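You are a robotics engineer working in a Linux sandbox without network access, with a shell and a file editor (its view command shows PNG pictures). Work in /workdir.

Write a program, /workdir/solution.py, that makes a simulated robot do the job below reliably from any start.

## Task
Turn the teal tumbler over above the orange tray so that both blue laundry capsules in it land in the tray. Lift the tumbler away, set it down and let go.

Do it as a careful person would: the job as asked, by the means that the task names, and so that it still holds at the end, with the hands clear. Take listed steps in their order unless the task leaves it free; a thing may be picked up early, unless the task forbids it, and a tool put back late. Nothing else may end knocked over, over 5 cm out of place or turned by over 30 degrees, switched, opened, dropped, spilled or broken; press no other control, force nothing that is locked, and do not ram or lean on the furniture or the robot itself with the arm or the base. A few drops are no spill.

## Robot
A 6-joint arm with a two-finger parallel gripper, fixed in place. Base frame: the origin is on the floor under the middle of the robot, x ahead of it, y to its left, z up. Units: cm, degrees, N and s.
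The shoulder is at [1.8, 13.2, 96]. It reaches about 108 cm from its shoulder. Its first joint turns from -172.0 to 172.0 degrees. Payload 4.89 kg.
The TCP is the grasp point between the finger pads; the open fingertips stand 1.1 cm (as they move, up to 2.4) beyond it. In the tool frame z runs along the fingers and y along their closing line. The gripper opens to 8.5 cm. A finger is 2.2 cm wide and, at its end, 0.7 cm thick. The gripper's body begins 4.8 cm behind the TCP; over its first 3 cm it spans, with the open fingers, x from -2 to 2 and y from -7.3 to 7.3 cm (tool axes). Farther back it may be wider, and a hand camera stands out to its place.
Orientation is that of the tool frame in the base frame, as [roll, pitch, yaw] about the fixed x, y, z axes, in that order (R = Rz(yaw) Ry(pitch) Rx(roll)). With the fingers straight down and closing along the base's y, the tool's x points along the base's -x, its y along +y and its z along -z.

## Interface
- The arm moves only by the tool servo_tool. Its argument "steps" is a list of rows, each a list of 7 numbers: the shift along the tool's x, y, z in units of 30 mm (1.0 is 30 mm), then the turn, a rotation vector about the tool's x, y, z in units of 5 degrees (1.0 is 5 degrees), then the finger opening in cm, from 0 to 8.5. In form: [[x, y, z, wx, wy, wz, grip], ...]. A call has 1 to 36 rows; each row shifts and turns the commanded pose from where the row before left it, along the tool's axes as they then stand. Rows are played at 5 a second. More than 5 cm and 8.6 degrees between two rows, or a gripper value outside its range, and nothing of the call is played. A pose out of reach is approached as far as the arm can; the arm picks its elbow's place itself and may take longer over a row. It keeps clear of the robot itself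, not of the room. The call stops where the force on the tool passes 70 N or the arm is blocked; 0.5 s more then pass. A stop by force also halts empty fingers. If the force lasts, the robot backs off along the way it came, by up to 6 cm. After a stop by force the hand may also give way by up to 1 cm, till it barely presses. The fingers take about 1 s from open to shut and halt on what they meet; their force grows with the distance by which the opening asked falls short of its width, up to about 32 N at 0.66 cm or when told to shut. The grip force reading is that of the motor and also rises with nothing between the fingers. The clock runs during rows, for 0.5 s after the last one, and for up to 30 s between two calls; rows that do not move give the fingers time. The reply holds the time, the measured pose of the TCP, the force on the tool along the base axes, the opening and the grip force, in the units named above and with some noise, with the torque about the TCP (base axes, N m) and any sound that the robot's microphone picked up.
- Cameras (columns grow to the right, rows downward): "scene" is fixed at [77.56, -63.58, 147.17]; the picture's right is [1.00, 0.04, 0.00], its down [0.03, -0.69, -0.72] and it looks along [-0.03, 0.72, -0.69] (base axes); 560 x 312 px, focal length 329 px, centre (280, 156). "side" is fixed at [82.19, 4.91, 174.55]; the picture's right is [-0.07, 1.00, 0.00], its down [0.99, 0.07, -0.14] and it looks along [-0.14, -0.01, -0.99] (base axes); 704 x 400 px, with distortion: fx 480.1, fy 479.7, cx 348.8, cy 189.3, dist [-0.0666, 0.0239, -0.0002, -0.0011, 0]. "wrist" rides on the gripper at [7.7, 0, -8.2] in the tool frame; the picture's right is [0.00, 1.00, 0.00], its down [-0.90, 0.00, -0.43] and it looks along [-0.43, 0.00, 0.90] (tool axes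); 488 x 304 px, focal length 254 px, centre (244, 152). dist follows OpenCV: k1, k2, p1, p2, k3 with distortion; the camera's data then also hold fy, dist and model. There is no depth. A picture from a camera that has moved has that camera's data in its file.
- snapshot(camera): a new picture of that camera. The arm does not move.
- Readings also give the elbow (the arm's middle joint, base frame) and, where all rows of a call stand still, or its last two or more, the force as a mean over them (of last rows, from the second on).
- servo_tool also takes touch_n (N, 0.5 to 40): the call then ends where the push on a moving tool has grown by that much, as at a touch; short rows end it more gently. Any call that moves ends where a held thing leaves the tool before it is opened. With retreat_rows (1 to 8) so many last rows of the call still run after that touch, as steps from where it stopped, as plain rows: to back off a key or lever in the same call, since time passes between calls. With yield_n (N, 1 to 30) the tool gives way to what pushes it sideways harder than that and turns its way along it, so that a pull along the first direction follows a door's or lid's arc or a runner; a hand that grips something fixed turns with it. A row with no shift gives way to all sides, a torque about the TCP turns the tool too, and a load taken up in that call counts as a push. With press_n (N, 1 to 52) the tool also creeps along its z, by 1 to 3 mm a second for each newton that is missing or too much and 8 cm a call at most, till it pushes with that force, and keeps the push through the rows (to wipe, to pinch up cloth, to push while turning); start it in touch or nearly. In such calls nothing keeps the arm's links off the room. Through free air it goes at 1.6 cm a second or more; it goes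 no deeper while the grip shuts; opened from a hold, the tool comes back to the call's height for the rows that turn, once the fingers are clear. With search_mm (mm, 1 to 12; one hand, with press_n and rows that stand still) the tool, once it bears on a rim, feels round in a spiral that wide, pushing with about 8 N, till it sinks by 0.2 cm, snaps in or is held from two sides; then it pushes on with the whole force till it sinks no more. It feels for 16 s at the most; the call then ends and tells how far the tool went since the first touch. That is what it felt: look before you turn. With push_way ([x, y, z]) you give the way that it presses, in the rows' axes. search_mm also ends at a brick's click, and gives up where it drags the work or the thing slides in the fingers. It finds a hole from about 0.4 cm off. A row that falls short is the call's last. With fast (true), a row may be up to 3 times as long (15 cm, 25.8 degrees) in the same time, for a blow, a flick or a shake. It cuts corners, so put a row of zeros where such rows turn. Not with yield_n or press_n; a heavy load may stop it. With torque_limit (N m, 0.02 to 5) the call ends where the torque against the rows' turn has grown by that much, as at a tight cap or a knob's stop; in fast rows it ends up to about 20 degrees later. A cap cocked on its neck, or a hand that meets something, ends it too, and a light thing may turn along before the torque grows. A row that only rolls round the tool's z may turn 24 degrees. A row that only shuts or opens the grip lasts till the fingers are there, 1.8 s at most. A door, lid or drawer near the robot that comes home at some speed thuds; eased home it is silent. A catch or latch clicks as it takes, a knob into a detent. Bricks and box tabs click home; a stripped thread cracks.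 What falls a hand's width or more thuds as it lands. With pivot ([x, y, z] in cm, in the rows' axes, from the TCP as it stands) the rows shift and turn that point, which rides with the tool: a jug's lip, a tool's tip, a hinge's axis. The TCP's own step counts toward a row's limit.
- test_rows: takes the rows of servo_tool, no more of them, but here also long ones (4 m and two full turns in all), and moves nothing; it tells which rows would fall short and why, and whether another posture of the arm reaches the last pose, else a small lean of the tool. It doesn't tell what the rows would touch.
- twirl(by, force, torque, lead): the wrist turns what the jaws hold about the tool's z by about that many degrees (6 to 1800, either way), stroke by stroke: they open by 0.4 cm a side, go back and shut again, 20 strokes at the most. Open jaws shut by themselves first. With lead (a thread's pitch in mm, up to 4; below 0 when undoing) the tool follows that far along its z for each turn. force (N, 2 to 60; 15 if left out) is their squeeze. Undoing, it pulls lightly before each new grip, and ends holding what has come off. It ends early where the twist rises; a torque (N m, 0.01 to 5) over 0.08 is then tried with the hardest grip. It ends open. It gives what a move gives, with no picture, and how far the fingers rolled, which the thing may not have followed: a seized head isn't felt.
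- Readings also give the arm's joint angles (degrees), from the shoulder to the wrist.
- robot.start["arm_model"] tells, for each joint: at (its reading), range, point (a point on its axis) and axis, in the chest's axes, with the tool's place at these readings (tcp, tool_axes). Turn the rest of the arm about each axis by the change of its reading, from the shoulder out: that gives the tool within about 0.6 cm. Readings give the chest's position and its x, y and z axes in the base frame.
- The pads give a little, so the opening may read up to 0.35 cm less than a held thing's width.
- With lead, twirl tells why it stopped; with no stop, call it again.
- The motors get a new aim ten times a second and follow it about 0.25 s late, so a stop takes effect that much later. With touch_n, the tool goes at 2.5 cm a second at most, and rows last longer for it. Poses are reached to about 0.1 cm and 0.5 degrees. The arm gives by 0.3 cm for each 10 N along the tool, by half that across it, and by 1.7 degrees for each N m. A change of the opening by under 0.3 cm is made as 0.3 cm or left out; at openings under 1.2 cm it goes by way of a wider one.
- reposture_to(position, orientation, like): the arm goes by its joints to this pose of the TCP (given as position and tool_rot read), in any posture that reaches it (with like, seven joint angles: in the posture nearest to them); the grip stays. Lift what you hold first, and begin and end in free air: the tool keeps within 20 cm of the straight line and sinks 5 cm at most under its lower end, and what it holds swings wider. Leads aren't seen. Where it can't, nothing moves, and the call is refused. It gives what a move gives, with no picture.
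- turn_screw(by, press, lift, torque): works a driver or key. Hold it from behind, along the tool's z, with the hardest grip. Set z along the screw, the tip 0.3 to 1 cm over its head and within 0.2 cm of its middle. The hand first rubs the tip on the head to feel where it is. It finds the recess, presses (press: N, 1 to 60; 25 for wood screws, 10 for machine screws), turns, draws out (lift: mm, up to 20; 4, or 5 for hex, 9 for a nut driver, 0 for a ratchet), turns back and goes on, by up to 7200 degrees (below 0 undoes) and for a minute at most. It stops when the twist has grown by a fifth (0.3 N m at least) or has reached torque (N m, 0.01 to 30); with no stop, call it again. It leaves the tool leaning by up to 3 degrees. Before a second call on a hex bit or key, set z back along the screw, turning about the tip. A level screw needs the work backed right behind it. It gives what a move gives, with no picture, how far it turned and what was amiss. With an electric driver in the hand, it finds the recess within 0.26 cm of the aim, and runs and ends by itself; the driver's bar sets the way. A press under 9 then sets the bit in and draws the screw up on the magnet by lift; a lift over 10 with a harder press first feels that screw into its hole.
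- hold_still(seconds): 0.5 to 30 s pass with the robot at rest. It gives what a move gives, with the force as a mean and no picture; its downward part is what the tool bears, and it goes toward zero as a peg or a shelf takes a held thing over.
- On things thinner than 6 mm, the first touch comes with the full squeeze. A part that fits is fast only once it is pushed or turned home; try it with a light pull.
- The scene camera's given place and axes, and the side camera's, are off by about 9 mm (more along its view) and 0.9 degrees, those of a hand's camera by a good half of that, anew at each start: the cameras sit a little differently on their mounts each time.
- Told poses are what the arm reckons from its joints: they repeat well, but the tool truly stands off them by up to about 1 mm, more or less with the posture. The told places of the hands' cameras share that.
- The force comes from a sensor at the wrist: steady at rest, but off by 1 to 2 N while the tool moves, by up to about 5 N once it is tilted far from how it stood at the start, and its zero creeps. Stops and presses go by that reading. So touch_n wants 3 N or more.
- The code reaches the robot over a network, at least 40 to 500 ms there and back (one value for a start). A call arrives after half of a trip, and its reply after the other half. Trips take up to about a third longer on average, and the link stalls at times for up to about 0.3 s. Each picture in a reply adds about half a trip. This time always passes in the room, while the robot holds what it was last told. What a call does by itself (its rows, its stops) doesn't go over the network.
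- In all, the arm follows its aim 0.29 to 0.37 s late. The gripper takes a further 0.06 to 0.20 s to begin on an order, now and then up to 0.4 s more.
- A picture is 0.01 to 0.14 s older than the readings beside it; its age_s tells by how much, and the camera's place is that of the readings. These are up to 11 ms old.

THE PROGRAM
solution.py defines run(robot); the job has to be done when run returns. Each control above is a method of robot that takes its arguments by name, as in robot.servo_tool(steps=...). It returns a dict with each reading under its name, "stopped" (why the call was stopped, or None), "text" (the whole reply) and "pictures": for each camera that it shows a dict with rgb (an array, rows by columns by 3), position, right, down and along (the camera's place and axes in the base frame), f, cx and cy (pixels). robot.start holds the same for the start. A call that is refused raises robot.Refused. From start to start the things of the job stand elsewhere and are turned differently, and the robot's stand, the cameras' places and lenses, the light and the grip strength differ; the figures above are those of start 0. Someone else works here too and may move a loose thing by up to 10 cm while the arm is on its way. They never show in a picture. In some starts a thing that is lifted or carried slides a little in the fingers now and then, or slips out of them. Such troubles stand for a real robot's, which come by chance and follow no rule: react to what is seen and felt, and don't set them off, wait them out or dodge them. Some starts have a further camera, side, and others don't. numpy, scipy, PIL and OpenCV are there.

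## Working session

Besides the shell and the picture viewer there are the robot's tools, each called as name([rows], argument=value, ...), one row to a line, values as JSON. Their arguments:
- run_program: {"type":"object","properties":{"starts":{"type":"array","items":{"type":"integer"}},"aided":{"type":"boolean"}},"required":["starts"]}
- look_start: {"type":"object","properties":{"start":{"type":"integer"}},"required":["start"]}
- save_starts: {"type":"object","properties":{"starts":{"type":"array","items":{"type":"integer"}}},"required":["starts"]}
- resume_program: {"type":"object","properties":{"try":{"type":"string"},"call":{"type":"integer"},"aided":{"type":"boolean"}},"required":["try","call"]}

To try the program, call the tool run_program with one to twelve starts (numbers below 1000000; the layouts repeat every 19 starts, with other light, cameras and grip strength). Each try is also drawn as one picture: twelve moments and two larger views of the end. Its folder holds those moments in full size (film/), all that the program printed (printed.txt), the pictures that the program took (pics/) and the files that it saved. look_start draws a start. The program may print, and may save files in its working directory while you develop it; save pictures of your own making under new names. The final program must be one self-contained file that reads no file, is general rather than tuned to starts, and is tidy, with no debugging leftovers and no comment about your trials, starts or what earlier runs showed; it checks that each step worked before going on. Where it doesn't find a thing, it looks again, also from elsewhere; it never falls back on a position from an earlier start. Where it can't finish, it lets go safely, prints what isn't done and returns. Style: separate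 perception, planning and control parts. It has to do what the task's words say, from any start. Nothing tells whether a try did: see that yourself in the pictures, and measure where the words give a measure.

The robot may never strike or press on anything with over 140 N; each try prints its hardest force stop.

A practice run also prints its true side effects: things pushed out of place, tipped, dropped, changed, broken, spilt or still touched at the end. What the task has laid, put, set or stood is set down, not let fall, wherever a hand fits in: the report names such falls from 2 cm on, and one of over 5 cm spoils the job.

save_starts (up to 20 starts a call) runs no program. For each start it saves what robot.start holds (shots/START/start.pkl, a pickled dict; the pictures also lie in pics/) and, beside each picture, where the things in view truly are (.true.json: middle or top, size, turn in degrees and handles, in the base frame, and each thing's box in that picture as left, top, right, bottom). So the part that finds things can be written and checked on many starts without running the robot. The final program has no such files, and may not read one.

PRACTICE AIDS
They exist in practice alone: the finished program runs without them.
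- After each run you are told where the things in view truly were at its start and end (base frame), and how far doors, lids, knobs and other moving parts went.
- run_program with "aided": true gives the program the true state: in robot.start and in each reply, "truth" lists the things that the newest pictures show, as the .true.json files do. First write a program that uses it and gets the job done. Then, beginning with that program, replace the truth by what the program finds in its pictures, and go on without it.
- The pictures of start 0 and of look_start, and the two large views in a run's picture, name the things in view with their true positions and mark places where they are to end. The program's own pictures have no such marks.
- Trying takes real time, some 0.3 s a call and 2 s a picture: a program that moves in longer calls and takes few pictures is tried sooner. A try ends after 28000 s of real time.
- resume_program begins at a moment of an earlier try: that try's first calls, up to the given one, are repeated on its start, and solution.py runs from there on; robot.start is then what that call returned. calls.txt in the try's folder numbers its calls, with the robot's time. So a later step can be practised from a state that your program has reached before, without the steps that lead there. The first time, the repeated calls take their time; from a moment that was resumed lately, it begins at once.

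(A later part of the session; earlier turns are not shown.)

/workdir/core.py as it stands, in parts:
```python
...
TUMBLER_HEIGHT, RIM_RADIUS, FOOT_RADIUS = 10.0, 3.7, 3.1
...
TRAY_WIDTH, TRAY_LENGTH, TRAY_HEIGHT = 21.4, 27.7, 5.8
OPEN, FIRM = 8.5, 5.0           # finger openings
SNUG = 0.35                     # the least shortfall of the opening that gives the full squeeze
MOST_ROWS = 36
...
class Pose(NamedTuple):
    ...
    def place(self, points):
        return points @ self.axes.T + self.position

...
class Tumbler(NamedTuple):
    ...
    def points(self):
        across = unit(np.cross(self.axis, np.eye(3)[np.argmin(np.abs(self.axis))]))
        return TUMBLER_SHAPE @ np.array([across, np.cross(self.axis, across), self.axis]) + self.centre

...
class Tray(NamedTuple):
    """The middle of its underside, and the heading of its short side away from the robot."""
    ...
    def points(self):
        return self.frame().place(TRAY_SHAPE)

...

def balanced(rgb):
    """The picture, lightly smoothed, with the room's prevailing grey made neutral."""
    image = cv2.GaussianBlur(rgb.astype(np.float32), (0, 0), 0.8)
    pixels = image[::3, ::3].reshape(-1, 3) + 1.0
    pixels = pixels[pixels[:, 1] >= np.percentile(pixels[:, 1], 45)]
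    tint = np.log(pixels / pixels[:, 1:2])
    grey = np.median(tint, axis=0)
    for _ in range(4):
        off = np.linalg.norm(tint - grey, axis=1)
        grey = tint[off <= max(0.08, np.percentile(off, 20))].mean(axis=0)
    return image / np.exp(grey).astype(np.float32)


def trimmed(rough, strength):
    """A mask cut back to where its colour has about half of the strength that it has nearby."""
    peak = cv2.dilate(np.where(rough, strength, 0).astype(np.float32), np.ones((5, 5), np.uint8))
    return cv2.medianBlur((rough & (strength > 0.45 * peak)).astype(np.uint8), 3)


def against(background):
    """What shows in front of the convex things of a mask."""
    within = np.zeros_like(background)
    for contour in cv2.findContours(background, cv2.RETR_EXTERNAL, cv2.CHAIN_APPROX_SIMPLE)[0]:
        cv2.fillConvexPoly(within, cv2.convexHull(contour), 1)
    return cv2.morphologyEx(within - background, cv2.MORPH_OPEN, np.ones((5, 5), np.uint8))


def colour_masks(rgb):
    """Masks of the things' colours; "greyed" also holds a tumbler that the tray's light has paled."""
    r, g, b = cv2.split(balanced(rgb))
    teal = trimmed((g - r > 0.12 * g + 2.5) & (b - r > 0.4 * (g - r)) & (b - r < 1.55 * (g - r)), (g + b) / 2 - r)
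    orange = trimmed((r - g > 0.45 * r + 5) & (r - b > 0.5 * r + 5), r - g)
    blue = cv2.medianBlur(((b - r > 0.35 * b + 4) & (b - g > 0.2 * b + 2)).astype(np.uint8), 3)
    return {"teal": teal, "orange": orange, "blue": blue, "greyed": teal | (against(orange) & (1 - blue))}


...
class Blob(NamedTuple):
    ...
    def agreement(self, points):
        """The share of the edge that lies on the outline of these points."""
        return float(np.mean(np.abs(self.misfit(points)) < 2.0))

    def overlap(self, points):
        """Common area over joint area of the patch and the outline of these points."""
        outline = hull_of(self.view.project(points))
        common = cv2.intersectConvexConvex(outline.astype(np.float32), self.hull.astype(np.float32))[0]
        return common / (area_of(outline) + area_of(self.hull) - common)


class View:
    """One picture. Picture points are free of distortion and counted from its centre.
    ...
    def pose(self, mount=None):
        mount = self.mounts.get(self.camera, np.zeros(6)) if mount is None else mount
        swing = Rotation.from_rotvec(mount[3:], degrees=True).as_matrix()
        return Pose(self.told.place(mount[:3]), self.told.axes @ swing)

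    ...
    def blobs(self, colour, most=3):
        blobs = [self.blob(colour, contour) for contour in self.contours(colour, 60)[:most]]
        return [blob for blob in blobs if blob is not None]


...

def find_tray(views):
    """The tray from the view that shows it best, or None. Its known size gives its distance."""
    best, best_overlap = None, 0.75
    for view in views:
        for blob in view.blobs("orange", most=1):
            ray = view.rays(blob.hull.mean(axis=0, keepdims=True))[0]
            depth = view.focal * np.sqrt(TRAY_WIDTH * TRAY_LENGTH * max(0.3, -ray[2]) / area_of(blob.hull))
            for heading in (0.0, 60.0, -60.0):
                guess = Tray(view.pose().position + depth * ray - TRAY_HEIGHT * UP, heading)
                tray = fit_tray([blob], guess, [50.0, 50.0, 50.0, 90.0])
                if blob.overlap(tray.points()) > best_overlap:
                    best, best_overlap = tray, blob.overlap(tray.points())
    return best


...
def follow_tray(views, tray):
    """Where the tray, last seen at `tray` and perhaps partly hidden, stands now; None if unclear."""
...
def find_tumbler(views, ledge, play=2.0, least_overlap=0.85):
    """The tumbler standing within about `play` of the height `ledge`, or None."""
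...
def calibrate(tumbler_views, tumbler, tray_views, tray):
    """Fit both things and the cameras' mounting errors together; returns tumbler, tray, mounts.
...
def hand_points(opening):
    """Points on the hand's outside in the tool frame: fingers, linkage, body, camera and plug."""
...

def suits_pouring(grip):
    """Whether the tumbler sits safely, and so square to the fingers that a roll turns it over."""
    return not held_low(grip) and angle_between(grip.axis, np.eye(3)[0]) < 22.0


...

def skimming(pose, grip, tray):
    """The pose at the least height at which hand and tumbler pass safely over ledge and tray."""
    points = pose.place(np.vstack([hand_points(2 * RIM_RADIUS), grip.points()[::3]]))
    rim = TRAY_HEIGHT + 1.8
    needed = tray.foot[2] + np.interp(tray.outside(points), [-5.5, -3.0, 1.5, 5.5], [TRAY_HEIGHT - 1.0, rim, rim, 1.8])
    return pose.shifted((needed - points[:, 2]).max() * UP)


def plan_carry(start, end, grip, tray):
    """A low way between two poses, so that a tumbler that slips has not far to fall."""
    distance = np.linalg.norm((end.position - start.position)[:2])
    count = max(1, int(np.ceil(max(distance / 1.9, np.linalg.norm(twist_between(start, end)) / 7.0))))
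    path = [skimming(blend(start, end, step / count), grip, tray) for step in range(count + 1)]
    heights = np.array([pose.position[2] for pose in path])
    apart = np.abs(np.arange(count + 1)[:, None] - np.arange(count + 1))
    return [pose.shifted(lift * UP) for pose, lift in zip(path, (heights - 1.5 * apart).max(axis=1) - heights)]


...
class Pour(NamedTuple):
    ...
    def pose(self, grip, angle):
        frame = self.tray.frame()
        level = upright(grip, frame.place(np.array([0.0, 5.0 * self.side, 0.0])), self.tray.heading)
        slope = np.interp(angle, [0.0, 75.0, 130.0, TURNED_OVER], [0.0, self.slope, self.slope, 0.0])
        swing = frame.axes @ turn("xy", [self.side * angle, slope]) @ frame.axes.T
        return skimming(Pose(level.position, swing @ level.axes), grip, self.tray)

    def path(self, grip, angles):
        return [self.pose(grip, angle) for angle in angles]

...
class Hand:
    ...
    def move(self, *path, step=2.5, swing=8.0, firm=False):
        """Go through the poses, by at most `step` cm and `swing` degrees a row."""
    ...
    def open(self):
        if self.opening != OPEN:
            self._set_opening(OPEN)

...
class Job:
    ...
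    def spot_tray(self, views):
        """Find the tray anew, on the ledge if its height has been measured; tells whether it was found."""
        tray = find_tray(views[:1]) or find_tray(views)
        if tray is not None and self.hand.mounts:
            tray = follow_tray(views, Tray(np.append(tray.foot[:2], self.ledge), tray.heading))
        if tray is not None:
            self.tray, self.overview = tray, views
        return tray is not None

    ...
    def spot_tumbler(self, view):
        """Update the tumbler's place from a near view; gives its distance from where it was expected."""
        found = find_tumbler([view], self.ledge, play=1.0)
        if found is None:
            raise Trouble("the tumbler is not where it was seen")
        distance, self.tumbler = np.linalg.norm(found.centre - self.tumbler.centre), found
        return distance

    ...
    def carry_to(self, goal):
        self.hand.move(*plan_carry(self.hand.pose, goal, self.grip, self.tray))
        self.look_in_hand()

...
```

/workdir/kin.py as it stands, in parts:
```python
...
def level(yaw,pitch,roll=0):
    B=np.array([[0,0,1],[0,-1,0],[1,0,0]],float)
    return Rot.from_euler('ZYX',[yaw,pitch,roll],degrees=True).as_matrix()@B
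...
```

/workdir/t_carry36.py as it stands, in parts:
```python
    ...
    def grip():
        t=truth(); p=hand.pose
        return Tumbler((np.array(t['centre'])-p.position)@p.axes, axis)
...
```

View /workdir/z.png

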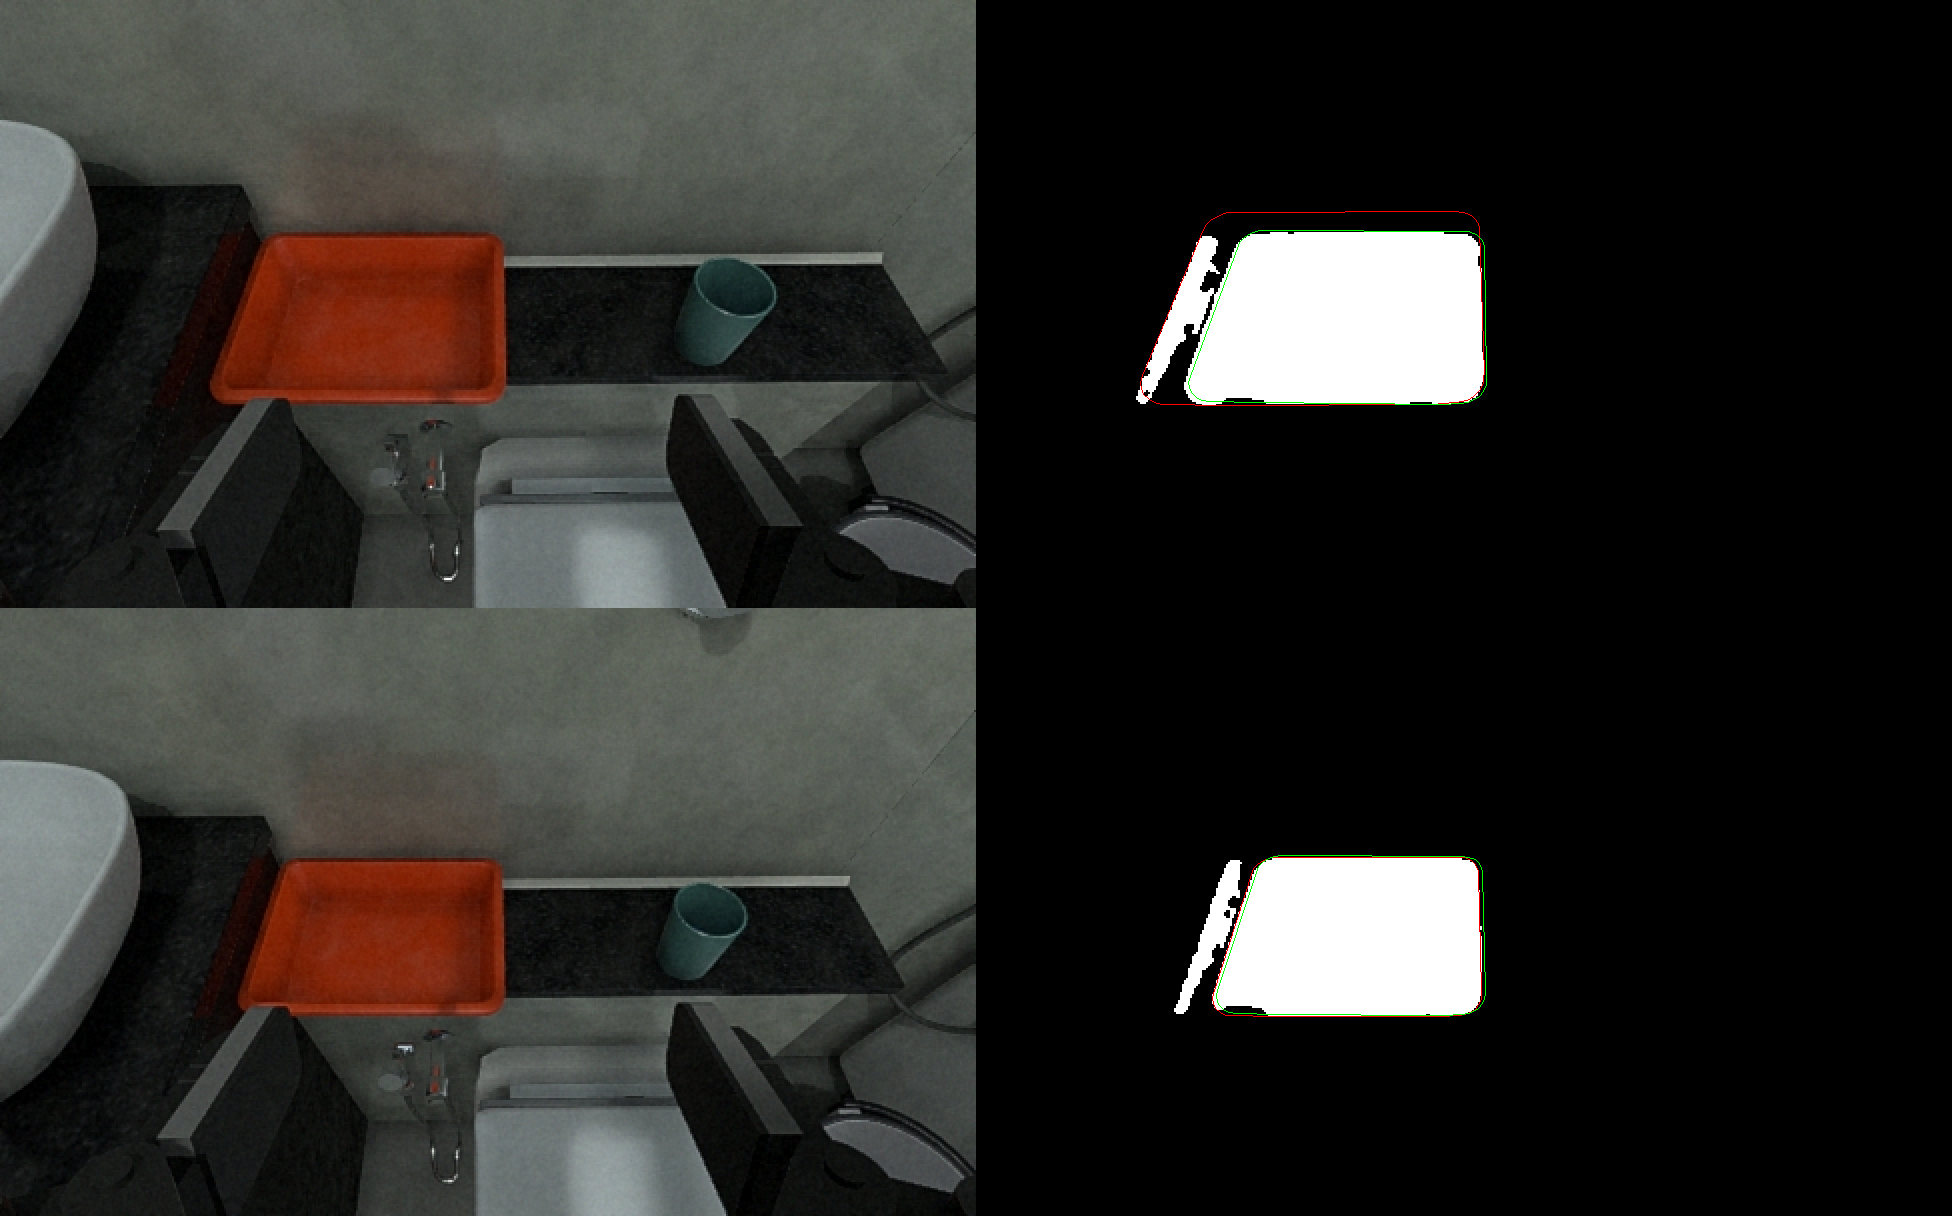

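```bash
cd /workdir; cat data.py; ls runs | sed 's/_start.*//' | sort | uniq -c | tr '\n' ' '; cat > reg.py <<'E'
"""regression of find_tray / find_tumbler on all logged survey and start pictures"""
import pickle,sys,glob,json,os
from multiprocessing import Pool
import core; from core import *
def truth(n):
    return {t['name']:np.array(t['centre']) for t in json.load(open(f'shots/{n%19}/pics/000_scene.true.json'))['things']}
def one(d):
    n=int(d.split('start')[-1]); T=truth(n); out=[]
    if not os.path.exists(d+'/log.pkl'): return out
    log=pickle.load(open(d+'/log.pkl','rb')); picked=False
    for i,(tag,r) in enumerate(log):
        if 'pick_up' in tag and 'measure' not in tag: break
        if not (tag=='start' or tag.endswith('survey') or tag.startswith('hub')): continue
        for c,p in r.get('pictures',{}).items():
            if tag=='start' and c=='wrist': continue
            v=View(c,p,{}); t=find_tray([v])
            if t is None: out.append((d,i,c,None,0,0,None)); continue
            b=max(v.blobs('orange'),key=lambda b:b.overlap(t.points()))
            cup=find_tumbler([v],t.foot[2],2.0 if c=='wrist' else 4.0,0.85 if c=='wrist' else .8)
            out.append((d,i,c,t.foot+[0,0,2.9]-T['orange tray'],b.overlap(t.points()),b.agreement(t.points()),cup and cup.centre-T['teal tumbler']))
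    return out
if __name__=='__main__':
    ds=[d for d in sorted(glob.glob('runs/*_start*')) if int(d[5:8]) not in range(8,14)]
    with Pool(os.cpu_count()) as P: R=sum(P.map(one,ds),[])
    np.set_printoptions(precision=2,suppress=True)
    for c in ('wrist','scene','side'):
        S=[r for r in R if r[2]==c]; G=[r for r in S if r[3] is not None]
        E=np.array([r[3] for r in G]); print(c,len(S),len(G),'mean',E.mean(0),'sd',E.std(0),'max',np.abs(E).max(0),'ov',np.percentile([r[4] for r in G],[0,5,50]),'ag',np.percentile([r[5] for r in G],[0,5,50]),'cups',sum(r[6] is not None for r in G))
        for r in S:
            if (r[3] is None and c=='wrist') or (r[3] is not None and (np.abs(r[3]).max()>(1.5 if c=='wrist' else 4.5) or (c=='wrist' and r[6] is None))): print('   ',r[0][5:],r[1],r[3],round(r[4],3),round(r[5],2),r[6])
E
nproc; time OMP_NUM_THREADS=1 python reg.py
```

```text
import pickle,glob,numpy as np
def logs(pat='runs/003_start*'):
    for d in sorted(glob.glob(pat),key=lambda s:int(s.split('start')[-1])):
        yield d,pickle.load(open(d+'/log.pkl','rb'))
def pics(log):
    last=None
    for tag,rep in log:
        if 'position' in rep: last=rep
        for c,p in rep.get('pictures',{}).items():
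            yield tag,c,p,last,{t['name']:t for t in rep.get('truth',[])}
      1 002      10 003       8 004      12 005      12 006      10 007       1 008       1 009       1 010       1 011       1 012       1 013       8 014       1 015      12 016 2
wrist 78 78 mean [-0.09 -0.02  0.08] sd [0.82 0.43 1.35] max [2.78 0.89 5.56] ov [0.89 0.96 0.98] ag [0.67 0.93 1.  ] cups 74
    016_start51 3 [-2.78  0.61  5.56] 0.894 0.67 None
    016_start51 10 [-2.69  0.58  5.43] 0.891 0.68 None
    016_start51 17 [-2.68  0.6   5.42] 0.897 0.68 None
    016_start51 24 [-2.67  0.59  5.38] 0.9 0.68 None
scene 141 141 mean [ 0.11 -0.11  0.05] sd [1.1  1.1  1.14] max [3.1  2.29 2.96] ov [0.93 0.95 0.98] ag [0.94 0.96 1.  ] cups 141
side 141 141 mean [-0.14 -0.01 -0.08] sd [0.79 0.66 1.76] max [2.52 2.07 8.55] ov [0.93 0.96 0.99] ag [0.7  0.98 1.  ] cups 134
    004_start13 0 [-1.15  0.49  4.75] 0.964 0.89 None
    004_start13 5 [-1.16  0.48  4.76] 0.964 0.89 None
    006_start32 0 [-2.52  0.82  8.49] 0.928 0.7 None
    006_start32 5 [-2.49  0.78  8.55] 0.927 0.71 None
    014_start32 0 [-2.52  0.82  8.49] 0.928 0.7 None
    014_start32 5 [-2.5   0.78  8.55] 0.927 0.71 None
real	0m17.949s
user	0m32.518s
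sys	0m0.901s
```

```bash
cd /workdir; cat > /tmp/t.py <<'E'
import pickle,sys
sys.path.insert(0,'/workdir')
from core import *
ims=[]
for d,i,c in (('016_start51',3,'wrist'),('006_start32',5,'side'),('004_start13',5,'side'),('016_start51',41,'wrist'),('016_start51',59,'wrist'),('016_start51',53,'scene')):
    log=pickle.load(open(f'runs/{d}/log.pkl','rb'))
    while c not in log[i][1].get('pictures',{}): i+=1
    p=log[i][1]['pictures'][c]
    r,g,b=cv2.split(balanced(p['rgb'])); rough=(r - g > 0.45 * r + 5) & (r - b > 0.5 * r + 5)
    s=np.where(rough,r-g,0); top=np.percentile(s[rough],80)
    q=np.clip(s/top,0,1); im=cv2.applyColorMap((np.floor(q*10)*25).astype(np.uint8),cv2.COLORMAP_JET); im[~rough]=0
    ims.append(np.hstack([cv2.resize(x,(488,304),interpolation=cv2.INTER_NEAREST) for x in (p['rgb'][...,::-1],im)])); print(top)
bar=cv2.applyColorMap(np.tile((np.floor(np.linspace(0,0.999,1952)*10)*25).astype(np.uint8),(20,1)),cv2.COLORMAP_JET)
cv2.imwrite('z.png',np.vstack([np.hstack(ims[k:k+2]) for k in (0,2,4)]+[bar]))
E
python /tmp/t.py
```

```text
100.626816
104.145805
84.608765
95.37965
91.924164
106.52633
```

View /workdir/z.png

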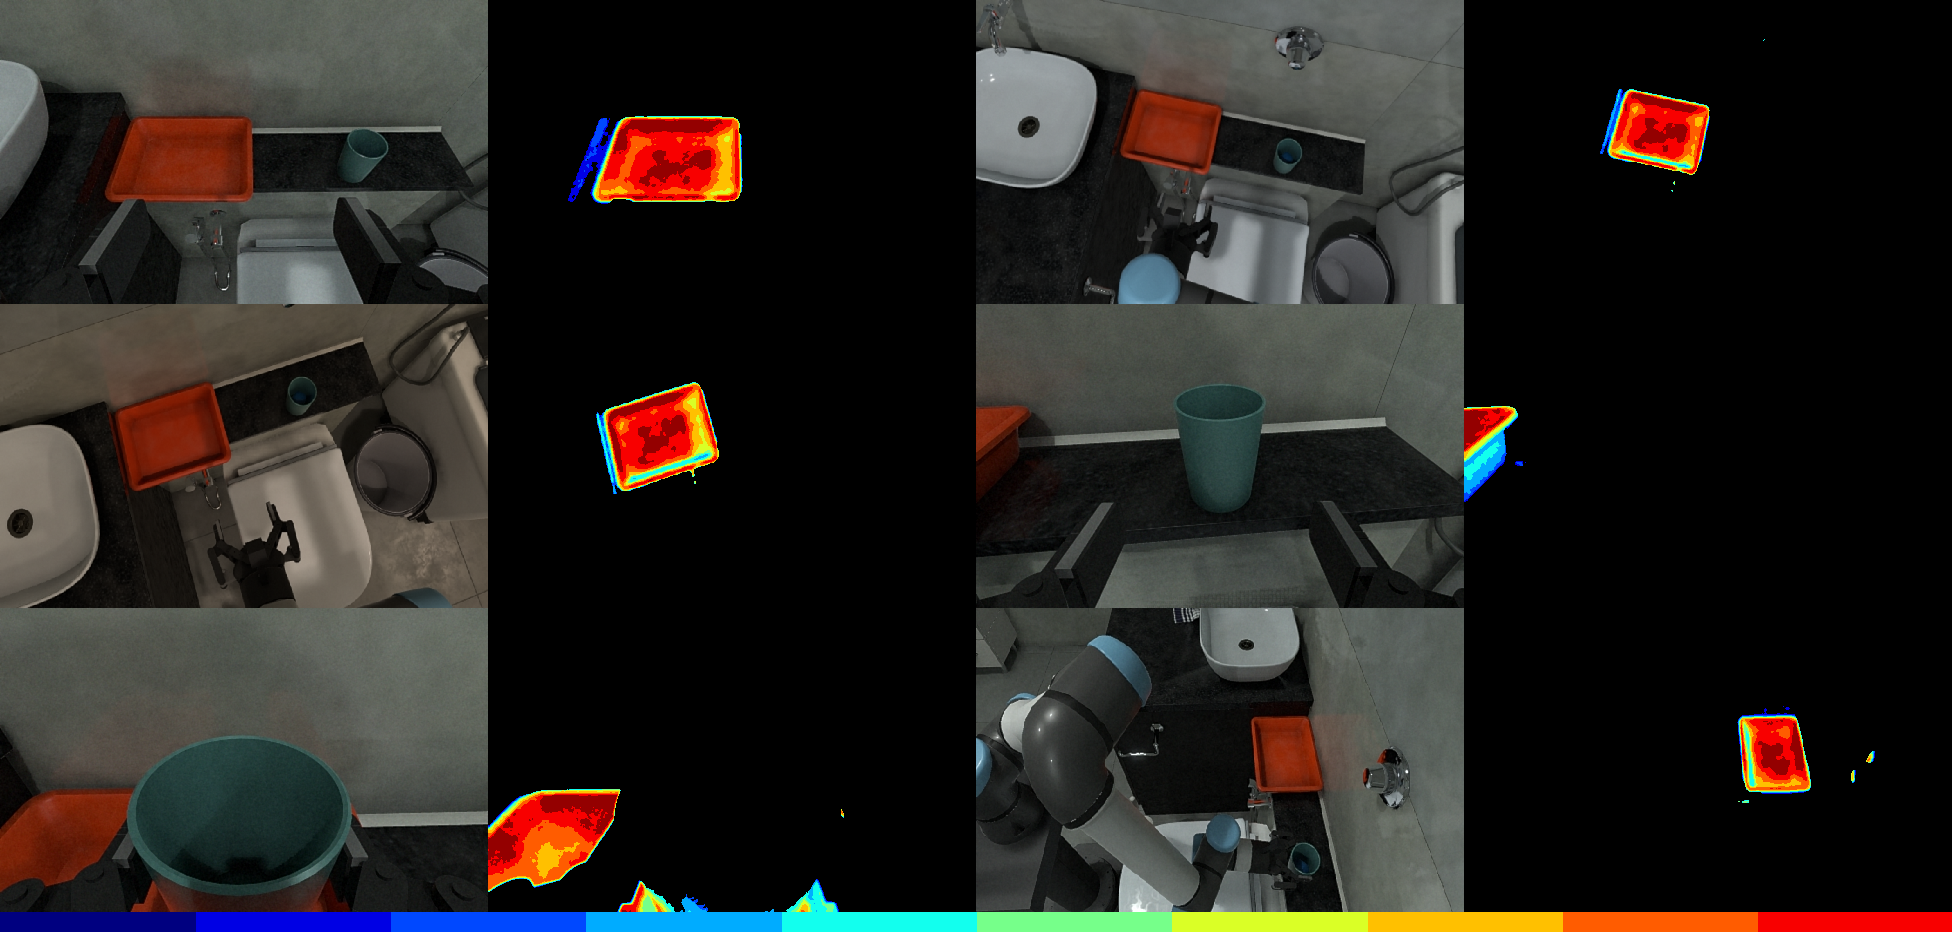

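```bash
cd /workdir; python - <<'E'
s=open('core.py').read()
s=s.replace('''def against(background):''','''def vivid(rough, strength):
    """A mask without its faint parts, such as a thing's mirror image in dark polished stone."""
    return rough & (strength > LEVEL * np.percentile(strength[rough], 80)) if rough.any() else rough


def against(background):''')
s=s.replace('''    orange = trimmed((r - g > 0.45 * r + 5) & (r - b > 0.5 * r + 5), r - g)''','''    orange = trimmed(vivid((r - g > 0.45 * r + 5) & (r - b > 0.5 * r + 5), r - g), r - g)''')
s=s.replace('''def balanced(rgb):''','''import os; LEVEL = float(os.environ.get("LEVEL", 0.45))
def balanced(rgb):''')
open('core.py','w').write(s)
E
cat > reg2.py <<'E'
"""replay of calibrate / follow_tray / in-tray finds on logged runs"""
import pickle,sys,glob,json,os
from multiprocessing import Pool
from core import *
from reg import truth
def groups(log):
    g=[];tag0=None
    for i,(tag,r) in enumerate(log[1:],1):
        if 'position' in r and 'pictures' in r and not r['pictures'] or 'pictures' not in r or not r['pictures']:
            if g: yield tag0,g
            g=[]; continue
        for c,p in r['pictures'].items():
            if c=='wrist' and g: yield tag0,g; g=[]
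            g.append((c,p)); tag0=tag
    if g: yield tag0,g
def one(d):
    n=int(d.split('start')[-1]); T=truth(n)
    log=pickle.load(open(d+'/log.pkl','rb')); M={}
    G=[(t,[View(c,p,M) for c,p in g]) for t,g in groups(log)]
    ov=[g for t,g in G if t.endswith('survey')][0]
    tray=find_tray(ov[:1]); cup=find_tumbler(ov[:1],tray.foot[2])
    if cup is None: return d,None,[]
    res=calibrate([g[0] for t,g in G if t.endswith('measure')][-3:],cup,ov,tray)
    if res is None: return d,None,[]
    cup,tray,m=res; M.update(m); out=[]
    for k,(t,g) in enumerate(G):
        if len(g)>1 and not t.endswith('survey'):
            for cams in (('wrist','scene','side'),('wrist','scene')):
                for sh in ([0,0,0],[0,5,0],[1,-9,0]):
                    f=follow_tray([v for v in g if v.camera in cams],Tray(tray.foot+sh,tray.heading+(4 if sh[1] else 0)))
                    out.append((t.split('/')[-1],len(cams),sh[1],np.inf if f is None else np.linalg.norm(f.foot-tray.foot)))
    return d,np.r_[cup.centre-T['teal tumbler'],tray.foot+[0,0,2.9]-T['orange tray']],out
if __name__=='__main__':
    ds=[d for d in sorted(glob.glob('runs/*_start*')) if int(d[5:8]) in (5,6) or int(d[5:8])>=16]
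    ds=[d for d in ds if os.path.exists(d+'/log.pkl')]
    with Pool(2) as P: R=P.map(one,ds)
    np.set_printoptions(precision=2,suppress=True,linewidth=160)
    print('failed',[r[0] for r in R if r[1] is None]); E=np.array([r[1] for r in R if r[1] is not None])
    print(len(E),'mean',E.mean(0),'sd',E.std(0),'max',np.abs(E).max(0))
    A=[(r[0],)+x for r in R for x in r[2]]
    for tag in sorted({a[1] for a in A}):
        for nc in (3,2):
            print(tag,nc,[(sh,len(e),int(np.isinf(e).sum()),int(((e>.8)&(e<2)).sum()),int(((e>=2)&np.isfinite(e)).sum())) for sh in (0,5,-9) for e in [np.array([a[4] for a in A if a[1:4]==(tag,nc,sh)])]])
    print([(a[0][5:],a[1],a[2],round(a[4],1)) for a in A if a[3]==0 and a[4]>.8])
E
export OMP_NUM_THREADS=1; for L in 0.0 0.35 0.5; do echo LEVEL $L; LEVEL=$L python reg.py | grep -v "^    0\(04\|06\|14\|16\)" ; LEVEL=$L python reg2.py; done
```

```text
LEVEL 0.0
wrist 78 78 mean [-0.09 -0.02  0.08] sd [0.82 0.43 1.35] max [2.78 0.89 5.56] ov [0.89 0.96 0.98] ag [0.67 0.93 1.  ] cups 74
scene 141 141 mean [ 0.11 -0.11  0.05] sd [1.1  1.1  1.14] max [3.1  2.29 2.96] ov [0.93 0.95 0.98] ag [0.94 0.96 1.  ] cups 141
side 141 141 mean [-0.14 -0.01 -0.08] sd [0.79 0.66 1.76] max [2.52 2.07 8.55] ov [0.93 0.96 0.99] ag [0.7  0.98 1.  ] cups 134
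failed ['runs/016_start51']
35 mean [ 0.06  0.01 -0.01  0.15  0.   -0.07] sd [0.17 0.1  0.06 0.28 0.12 0.09] max [0.52 0.31 0.16 0.65 0.3  0.23]
carry_over_tray 3 [(0, 22, 0, 0, 0), (5, 22, 0, 0, 0), (-9, 22, 0, 0, 0)]
carry_over_tray 2 [(0, 22, 0, 0, 0), (5, 22, 0, 1, 0), (-9, 22, 0, 1, 0)]
pour 3 [(0, 36, 0, 0, 0), (5, 36, 0, 0, 0), (-9, 36, 0, 0, 0)]
pour 2 [(0, 36, 0, 0, 0), (5, 36, 0, 0, 0), (-9, 36, 0, 0, 0)]
put_back 3 [(0, 12, 0, 0, 0), (5, 12, 0, 0, 0), (-9, 12, 0, 0, 0)]
put_back 2 [(0, 12, 0, 0, 0), (5, 12, 0, 0, 0), (-9, 12, 0, 0, 0)]
reach_round 3 [(0, 36, 0, 0, 0), (5, 36, 0, 0, 0), (-9, 36, 0, 0, 0)]
reach_round 2 [(0, 36, 0, 0, 0), (5, 36, 0, 0, 1), (-9, 36, 0, 0, 2)]
turn_over 3 [(0, 11, 0, 0, 0), (5, 11, 0, 0, 0), (-9, 11, 0, 0, 0)]
turn_over 2 [(0, 11, 0, 0, 0), (5, 11, 0, 0, 0), (-9, 11, 0, 0, 0)]
[]
LEVEL 0.35
wrist 78 78 mean [ 0.05 -0.03 -0.21] sd [0.54 0.41 0.52] max [1.28 0.89 1.31] ov [0.97 0.97 0.98] ag [0.97 0.99 1.  ] cups 78
scene 141 141 mean [ 0.14  0.07 -0.09] sd [1.11 1.09 1.15] max [3.04 2.6  2.87] ov [0.93 0.95 0.97] ag [0.89 0.91 1.  ] cups 141
side 141 141 mean [-0.05  0.02 -0.4 ] sd [0.67 0.7  0.81] max [1.91 2.07 2.13] ov [0.95 0.96 0.99] ag [0.97 0.98 1.  ] cups 140
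failed []
36 mean [ 0.06  0.02 -0.01  0.15  0.02 -0.07] sd [0.17 0.11 0.06 0.27 0.13 0.09] max [0.52 0.31 0.16 0.66 0.34 0.23]
carry_over_tray 3 [(0, 24, 0, 0, 0), (5, 24, 0, 0, 0), (-9, 24, 0, 0, 0)]
carry_over_tray 2 [(0, 24, 0, 0, 0), (5, 24, 0, 1, 0), (-9, 24, 0, 1, 0)]
pour 3 [(0, 36, 0, 0, 0), (5, 36, 0, 0, 0), (-9, 36, 0, 0, 0)]
pour 2 [(0, 36, 0, 0, 0), (5, 36, 0, 0, 0), (-9, 36, 0, 0, 0)]
put_back 3 [(0, 12, 0, 0, 0), (5, 12, 0, 0, 0), (-9, 12, 0, 0, 0)]
put_back 2 [(0, 12, 0, 0, 0), (5, 12, 0, 0, 0), (-9, 12, 0, 0, 0)]
reach_round 3 [(0, 37, 0, 0, 0), (5, 37, 0, 0, 0), (-9, 37, 0, 0, 0)]
reach_round 2 [(0, 37, 0, 0, 0), (5, 37, 0, 0, 0), (-9, 37, 0, 0, 0)]
turn_over 3 [(0, 12, 0, 0, 0), (5, 12, 0, 0, 0), (-9, 12, 0, 0, 0)]
turn_over 2 [(0, 12, 0, 0, 0), (5, 12, 0, 0, 0), (-9, 12, 0, 0, 0)]
[]
LEVEL 0.5
wrist 78 78 mean [ 0.18  0.05 -0.48] sd [0.54 0.41 0.52] max [1.21 1.06 1.58] ov [0.97 0.97 0.98] ag [0.99 0.99 1.  ] cups 78
    005_start20 3 [-0.29  0.12 -1.58] 0.979 1.0 [-0.37 -0.15 -0.95]
scene 141 141 mean [ 0.31  0.8  -1.06] sd [1.13 1.21 1.19] max [3.17 4.19 3.3 ] ov [0.93 0.94 0.97] ag [0.79 0.81 0.98] cups 141
side 141 141 mean [ 0.03  0.01 -1.23] sd [0.66 0.78 0.82] max [2.14 2.21 3.31] ov [0.95 0.96 0.98] ag [0.85 0.99 1.  ] cups 141
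failed []
36 mean [ 0.1   0.02 -0.03  0.31  0.08 -0.29] sd [0.18 0.11 0.06 0.27 0.13 0.08] max [0.55 0.31 0.19 0.89 0.41 0.44]
carry_over_tray 3 [(0, 24, 0, 0, 0), (5, 24, 0, 0, 0), (-9, 24, 0, 0, 0)]
carry_over_tray 2 [(0, 24, 0, 0, 0), (5, 24, 0, 0, 0), (-9, 24, 0, 0, 0)]
pour 3 [(0, 36, 0, 0, 0), (5, 36, 0, 0, 0), (-9, 36, 0, 0, 0)]
pour 2 [(0, 36, 0, 0, 0), (5, 36, 0, 0, 0), (-9, 36, 0, 0, 0)]
put_back 3 [(0, 12, 0, 0, 0), (5, 12, 0, 0, 0), (-9, 12, 0, 0, 0)]
put_back 2 [(0, 12, 0, 0, 0), (5, 12, 0, 0, 0), (-9, 12, 0, 0, 0)]
reach_round 3 [(0, 37, 0, 0, 0), (5, 37, 0, 0, 0), (-9, 37, 0, 0, 0)]
reach_round 2 [(0, 37, 0, 0, 0), (5, 37, 3, 6, 0), (-9, 37, 3, 6, 0)]
turn_over 3 [(0, 12, 0, 0, 0), (5, 12, 0, 0, 0), (-9, 12, 0, 0, 0)]
turn_over 2 [(0, 12, 0, 0, 0), (5, 12, 0, 0, 0), (-9, 12, 0, 0, 0)]
[]
```

```bash
cd /workdir; python - <<'E'
s=open('core.py').read()
def rep(a,b):
    global s
    assert s.count(a)==1,(a,s.count(a)); s=s.replace(a,b)
rep('''import os; LEVEL = float(os.environ.get("LEVEL", 0.45))
''','')
rep('LEVEL * np','0.35 * np')
rep('''def find_tray(views):
    """The tray from the view that shows it best, or None. Its known size gives its distance."""
    best, best_overlap = None, 0.75
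''','''def find_tray(views, least_overlap=0.75):
    """The tray from the view that shows it best, or None. Its known size gives its distance."""
    best, best_overlap = None, least_overlap
''')
rep('''tray = find_tray(views[:1]) or find_tray(views)''','''tray = find_tray(views[:1], least_overlap=0.94) or find_tray(views)''')
rep('''found = find_tumbler([view], self.ledge, play=1.0)''','''found = find_tumbler([view], self.ledge, play=1.0 if self.hand.mounts else 3.0)''')
rep('''def skimming(pose, grip, tray):
    """The pose at the least height at which hand and tumbler pass safely over ledge and tray."""
    points = pose.place(np.vstack([hand_points(2 * RIM_RADIUS), grip.points()[::3]]))
    rim = TRAY_HEIGHT + 1.8
''','''def skimming(pose, grip, tray, over_rim):
    """The pose at the least height at which hand and tumbler pass safely over ledge and tray."""
    points = pose.place(np.vstack([hand_points(2 * RIM_RADIUS), grip.points()[::3]]))
    rim = TRAY_HEIGHT + over_rim
''')
rep('''grip, tray) for step in range(count + 1)]''','''grip, tray, over_rim=3.0) for step in range(count + 1)]''')
rep('''swing @ level.axes), grip, self.tray)''','''swing @ level.axes), grip, self.tray, over_rim=1.8)''')
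rep('''def suits_pouring(grip):''','''def held_high(grip):
    """Whether the fingers are so near the rim that a further slide would drop the tumbler."""
    return grip.centre @ grip.axis < 2.2 - TUMBLER_HEIGHT / 2 - 0.1


def suits_pouring(grip):''')
rep("2.2 - TUMBLER_HEIGHT / 2 - 0.1","2.1 - TUMBLER_HEIGHT / 2")
rep('''        self.hand.move(*plan_carry(self.hand.pose, goal, self.grip, self.tray))
''','''        self.hand.move(*plan_carry(self.hand.pose, goal, self.grip, self.tray), firm=held_high(self.grip))
''')
open('core.py','w').write(s)
E
grep -n "look_in_hand\|find_in_hand\|carry_to" runs/016_start44/trace.txt | cut -c1-210;  grep -n "servo" runs/016_start44/trace.txt | cut -c1-200 | sed -n 9,24p
```

```text
35:      find_in_hand -> T([-2.05 -0.05  0.42],[ 0.984  0.002 -0.178]) (0.02s)
37:22 servo attempt/empty/carry_over_tray/carry_to t=26.2 [90.88, -26.67, 73.93] F=[0.9, -1.8, -1.9] gap=7.08 23.0 el=71.5 q6=-3.9  
38:23 snaps attempt/empty/carry_over_tray/carry_to/look_in_hand wrist
39:      find_in_hand -> T([-2.   -0.05  0.39],[ 0.984  0.    -0.179]) (0.01s)
44:27 servo attempt/empty/carry_over_tray/carry_to t=31.1 [88.42, 5.28, 77.31] F=[0.4, -2.2, -1.5] gap=7.16 19.2 el=87.1 q6=-1.5  
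45:28 snaps attempt/empty/carry_over_tray/carry_to/look_in_hand wrist
46:      find_in_hand -> T([-2.74 -0.15  0.52],[ 0.982  0.025 -0.185]) (0.03s)
55:36 snaps attempt/empty/turn_over/look_in_hand wrist
56:      find_in_hand -> T([-2.68 -0.12  0.51],[ 0.984  0.023 -0.179]) (0.02s)
62:40 servo attempt/put_back/carry_to t=53.3 [90.85, -26.67, 74.44] F=[1.0, -1.0, -1.0] gap=7.19 19.3 el=71.4 q6=-5.5  
63:41 snaps attempt/put_back/carry_to/look_in_hand wrist
64:      find_in_hand -> T([-4.2  -0.21  0.77],[ 0.98   0.029 -0.198]) (0.03s)
68:44 snaps attempt/put_back/look_in_hand wrist
69:      find_in_hand -> T([-4.24 -0.21  0.88],[ 0.979  0.021 -0.205]) (0.03s)
36:21 servo attempt/pick_up t=24.4 [90.88, -26.68, 72.17] F=[0.4, -1.6, -0.9] gap=7.08 43.2 el=70.9 q6=-3.9  
37:22 servo attempt/empty/carry_over_tray/carry_to t=26.2 [90.88, -26.67, 73.93] F=[0.9, -1.8, -1.9] gap=7.08 23.0 el=71.5 q6=-3.9  
44:27 servo attempt/empty/carry_over_tray/carry_to t=31.1 [88.42, 5.28, 77.31] F=[0.4, -2.2, -1.5] gap=7.16 19.2 el=87.1 q6=-1.5  
51:32 servo attempt/empty/turn_over t=36.2 [88.58, 5.31, 76.25] F=[0.6, -0.7, -0.8] gap=7.16 41.3 el=70.7 q6=-87.8  
52:33 servo attempt/empty/turn_over t=40.6 [88.5, 5.34, 78.02] F=[0.2, -0.8, -1.4] gap=7.16 40.6 el=78.1 q6=-133.6  
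53:34 servo attempt/empty/turn_over t=43.0 [88.58, 5.32, 85.55] F=[1.5, -3.1, -2.1] gap=7.16 41.2 el=93.6 q6=-170.4  
54:35 servo attempt/empty/turn_over t=48.4 [88.51, 5.36, 77.68] F=[0.9, -1.4, -1.2] gap=7.16 40.9 el=86.7 q6=-3.1  
62:40 servo attempt/put_back/carry_to t=53.3 [90.85, -26.67, 74.44] F=[1.0, -1.0, -1.0] gap=7.19 19.3 el=71.4 q6=-5.5  
66:42 servo attempt/put_back t=54.4 [90.93, -26.77, 74.97] F=[0.8, -1.3, -1.3] gap=7.19 19.3 el=70.9 q6=-6.3  
67:43 servo attempt/put_back t=56.0 [90.97, -26.8, 74.44] F=[0.6, -1.8, 0.1] gap=7.19 19.4 el=70.7 q6=-6.2 stopped in row 6: the force on the tool changed by as much as was asked; the commanded pose n
70:45 servo attempt/put_back t=57.9 [90.97, -26.78, 74.44] F=[0.6, -1.6, -0.9] gap=8.47 0.1 el=70.6 q6=-6.3  
71:46 servo attempt/put_back t=61.2 [82.24, -25.24, 85.17] F=[0.7, -1.5, -1.4] gap=8.47 0.0 el=90.3 q6=-7.0  
72:47 servo attempt/check t=62.4 [84.11, -25.76, 88.1] F=[0.0, -1.5, -1.2] gap=8.47 0.1 el=75.1 q6=-11.8  
76:49 servo attempt/check t=65.5 [74.61, 10.42, 93.07] F=[0.3, -1.6, -0.3] gap=8.47 0.1 el=95.5 q6=-1.9  
```

```bash
cd /workdir; python - <<'E'
s=open('core.py').read()
a="SNUG = 0.35                     # the least shortfall of the opening that gives the full squeeze"
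assert a in s
s=s.replace(a,"SNUG = 0.35                     # by this much the opening falls short of the gap in a carry")
open('core.py','w').write(s)
E
awk 'length>120' core.py; cat core.py devtail.py > solution.py; python -c "import solution"; OMP_NUM_THREADS=1 python reg.py
```

```text
wrist 78 78 mean [ 0.05 -0.03 -0.21] sd [0.54 0.41 0.52] max [1.28 0.89 1.31] ov [0.97 0.97 0.98] ag [0.97 0.99 1.  ] cups 78
scene 141 141 mean [ 0.14  0.07 -0.09] sd [1.11 1.09 1.15] max [3.04 2.6  2.87] ov [0.93 0.95 0.97] ag [0.89 0.91 1.  ] cups 141
side 141 141 mean [-0.05  0.02 -0.4 ] sd [0.67 0.7  0.81] max [1.91 2.07 2.13] ov [0.95 0.96 0.99] ag [0.97 0.98 1.  ] cups 140
```

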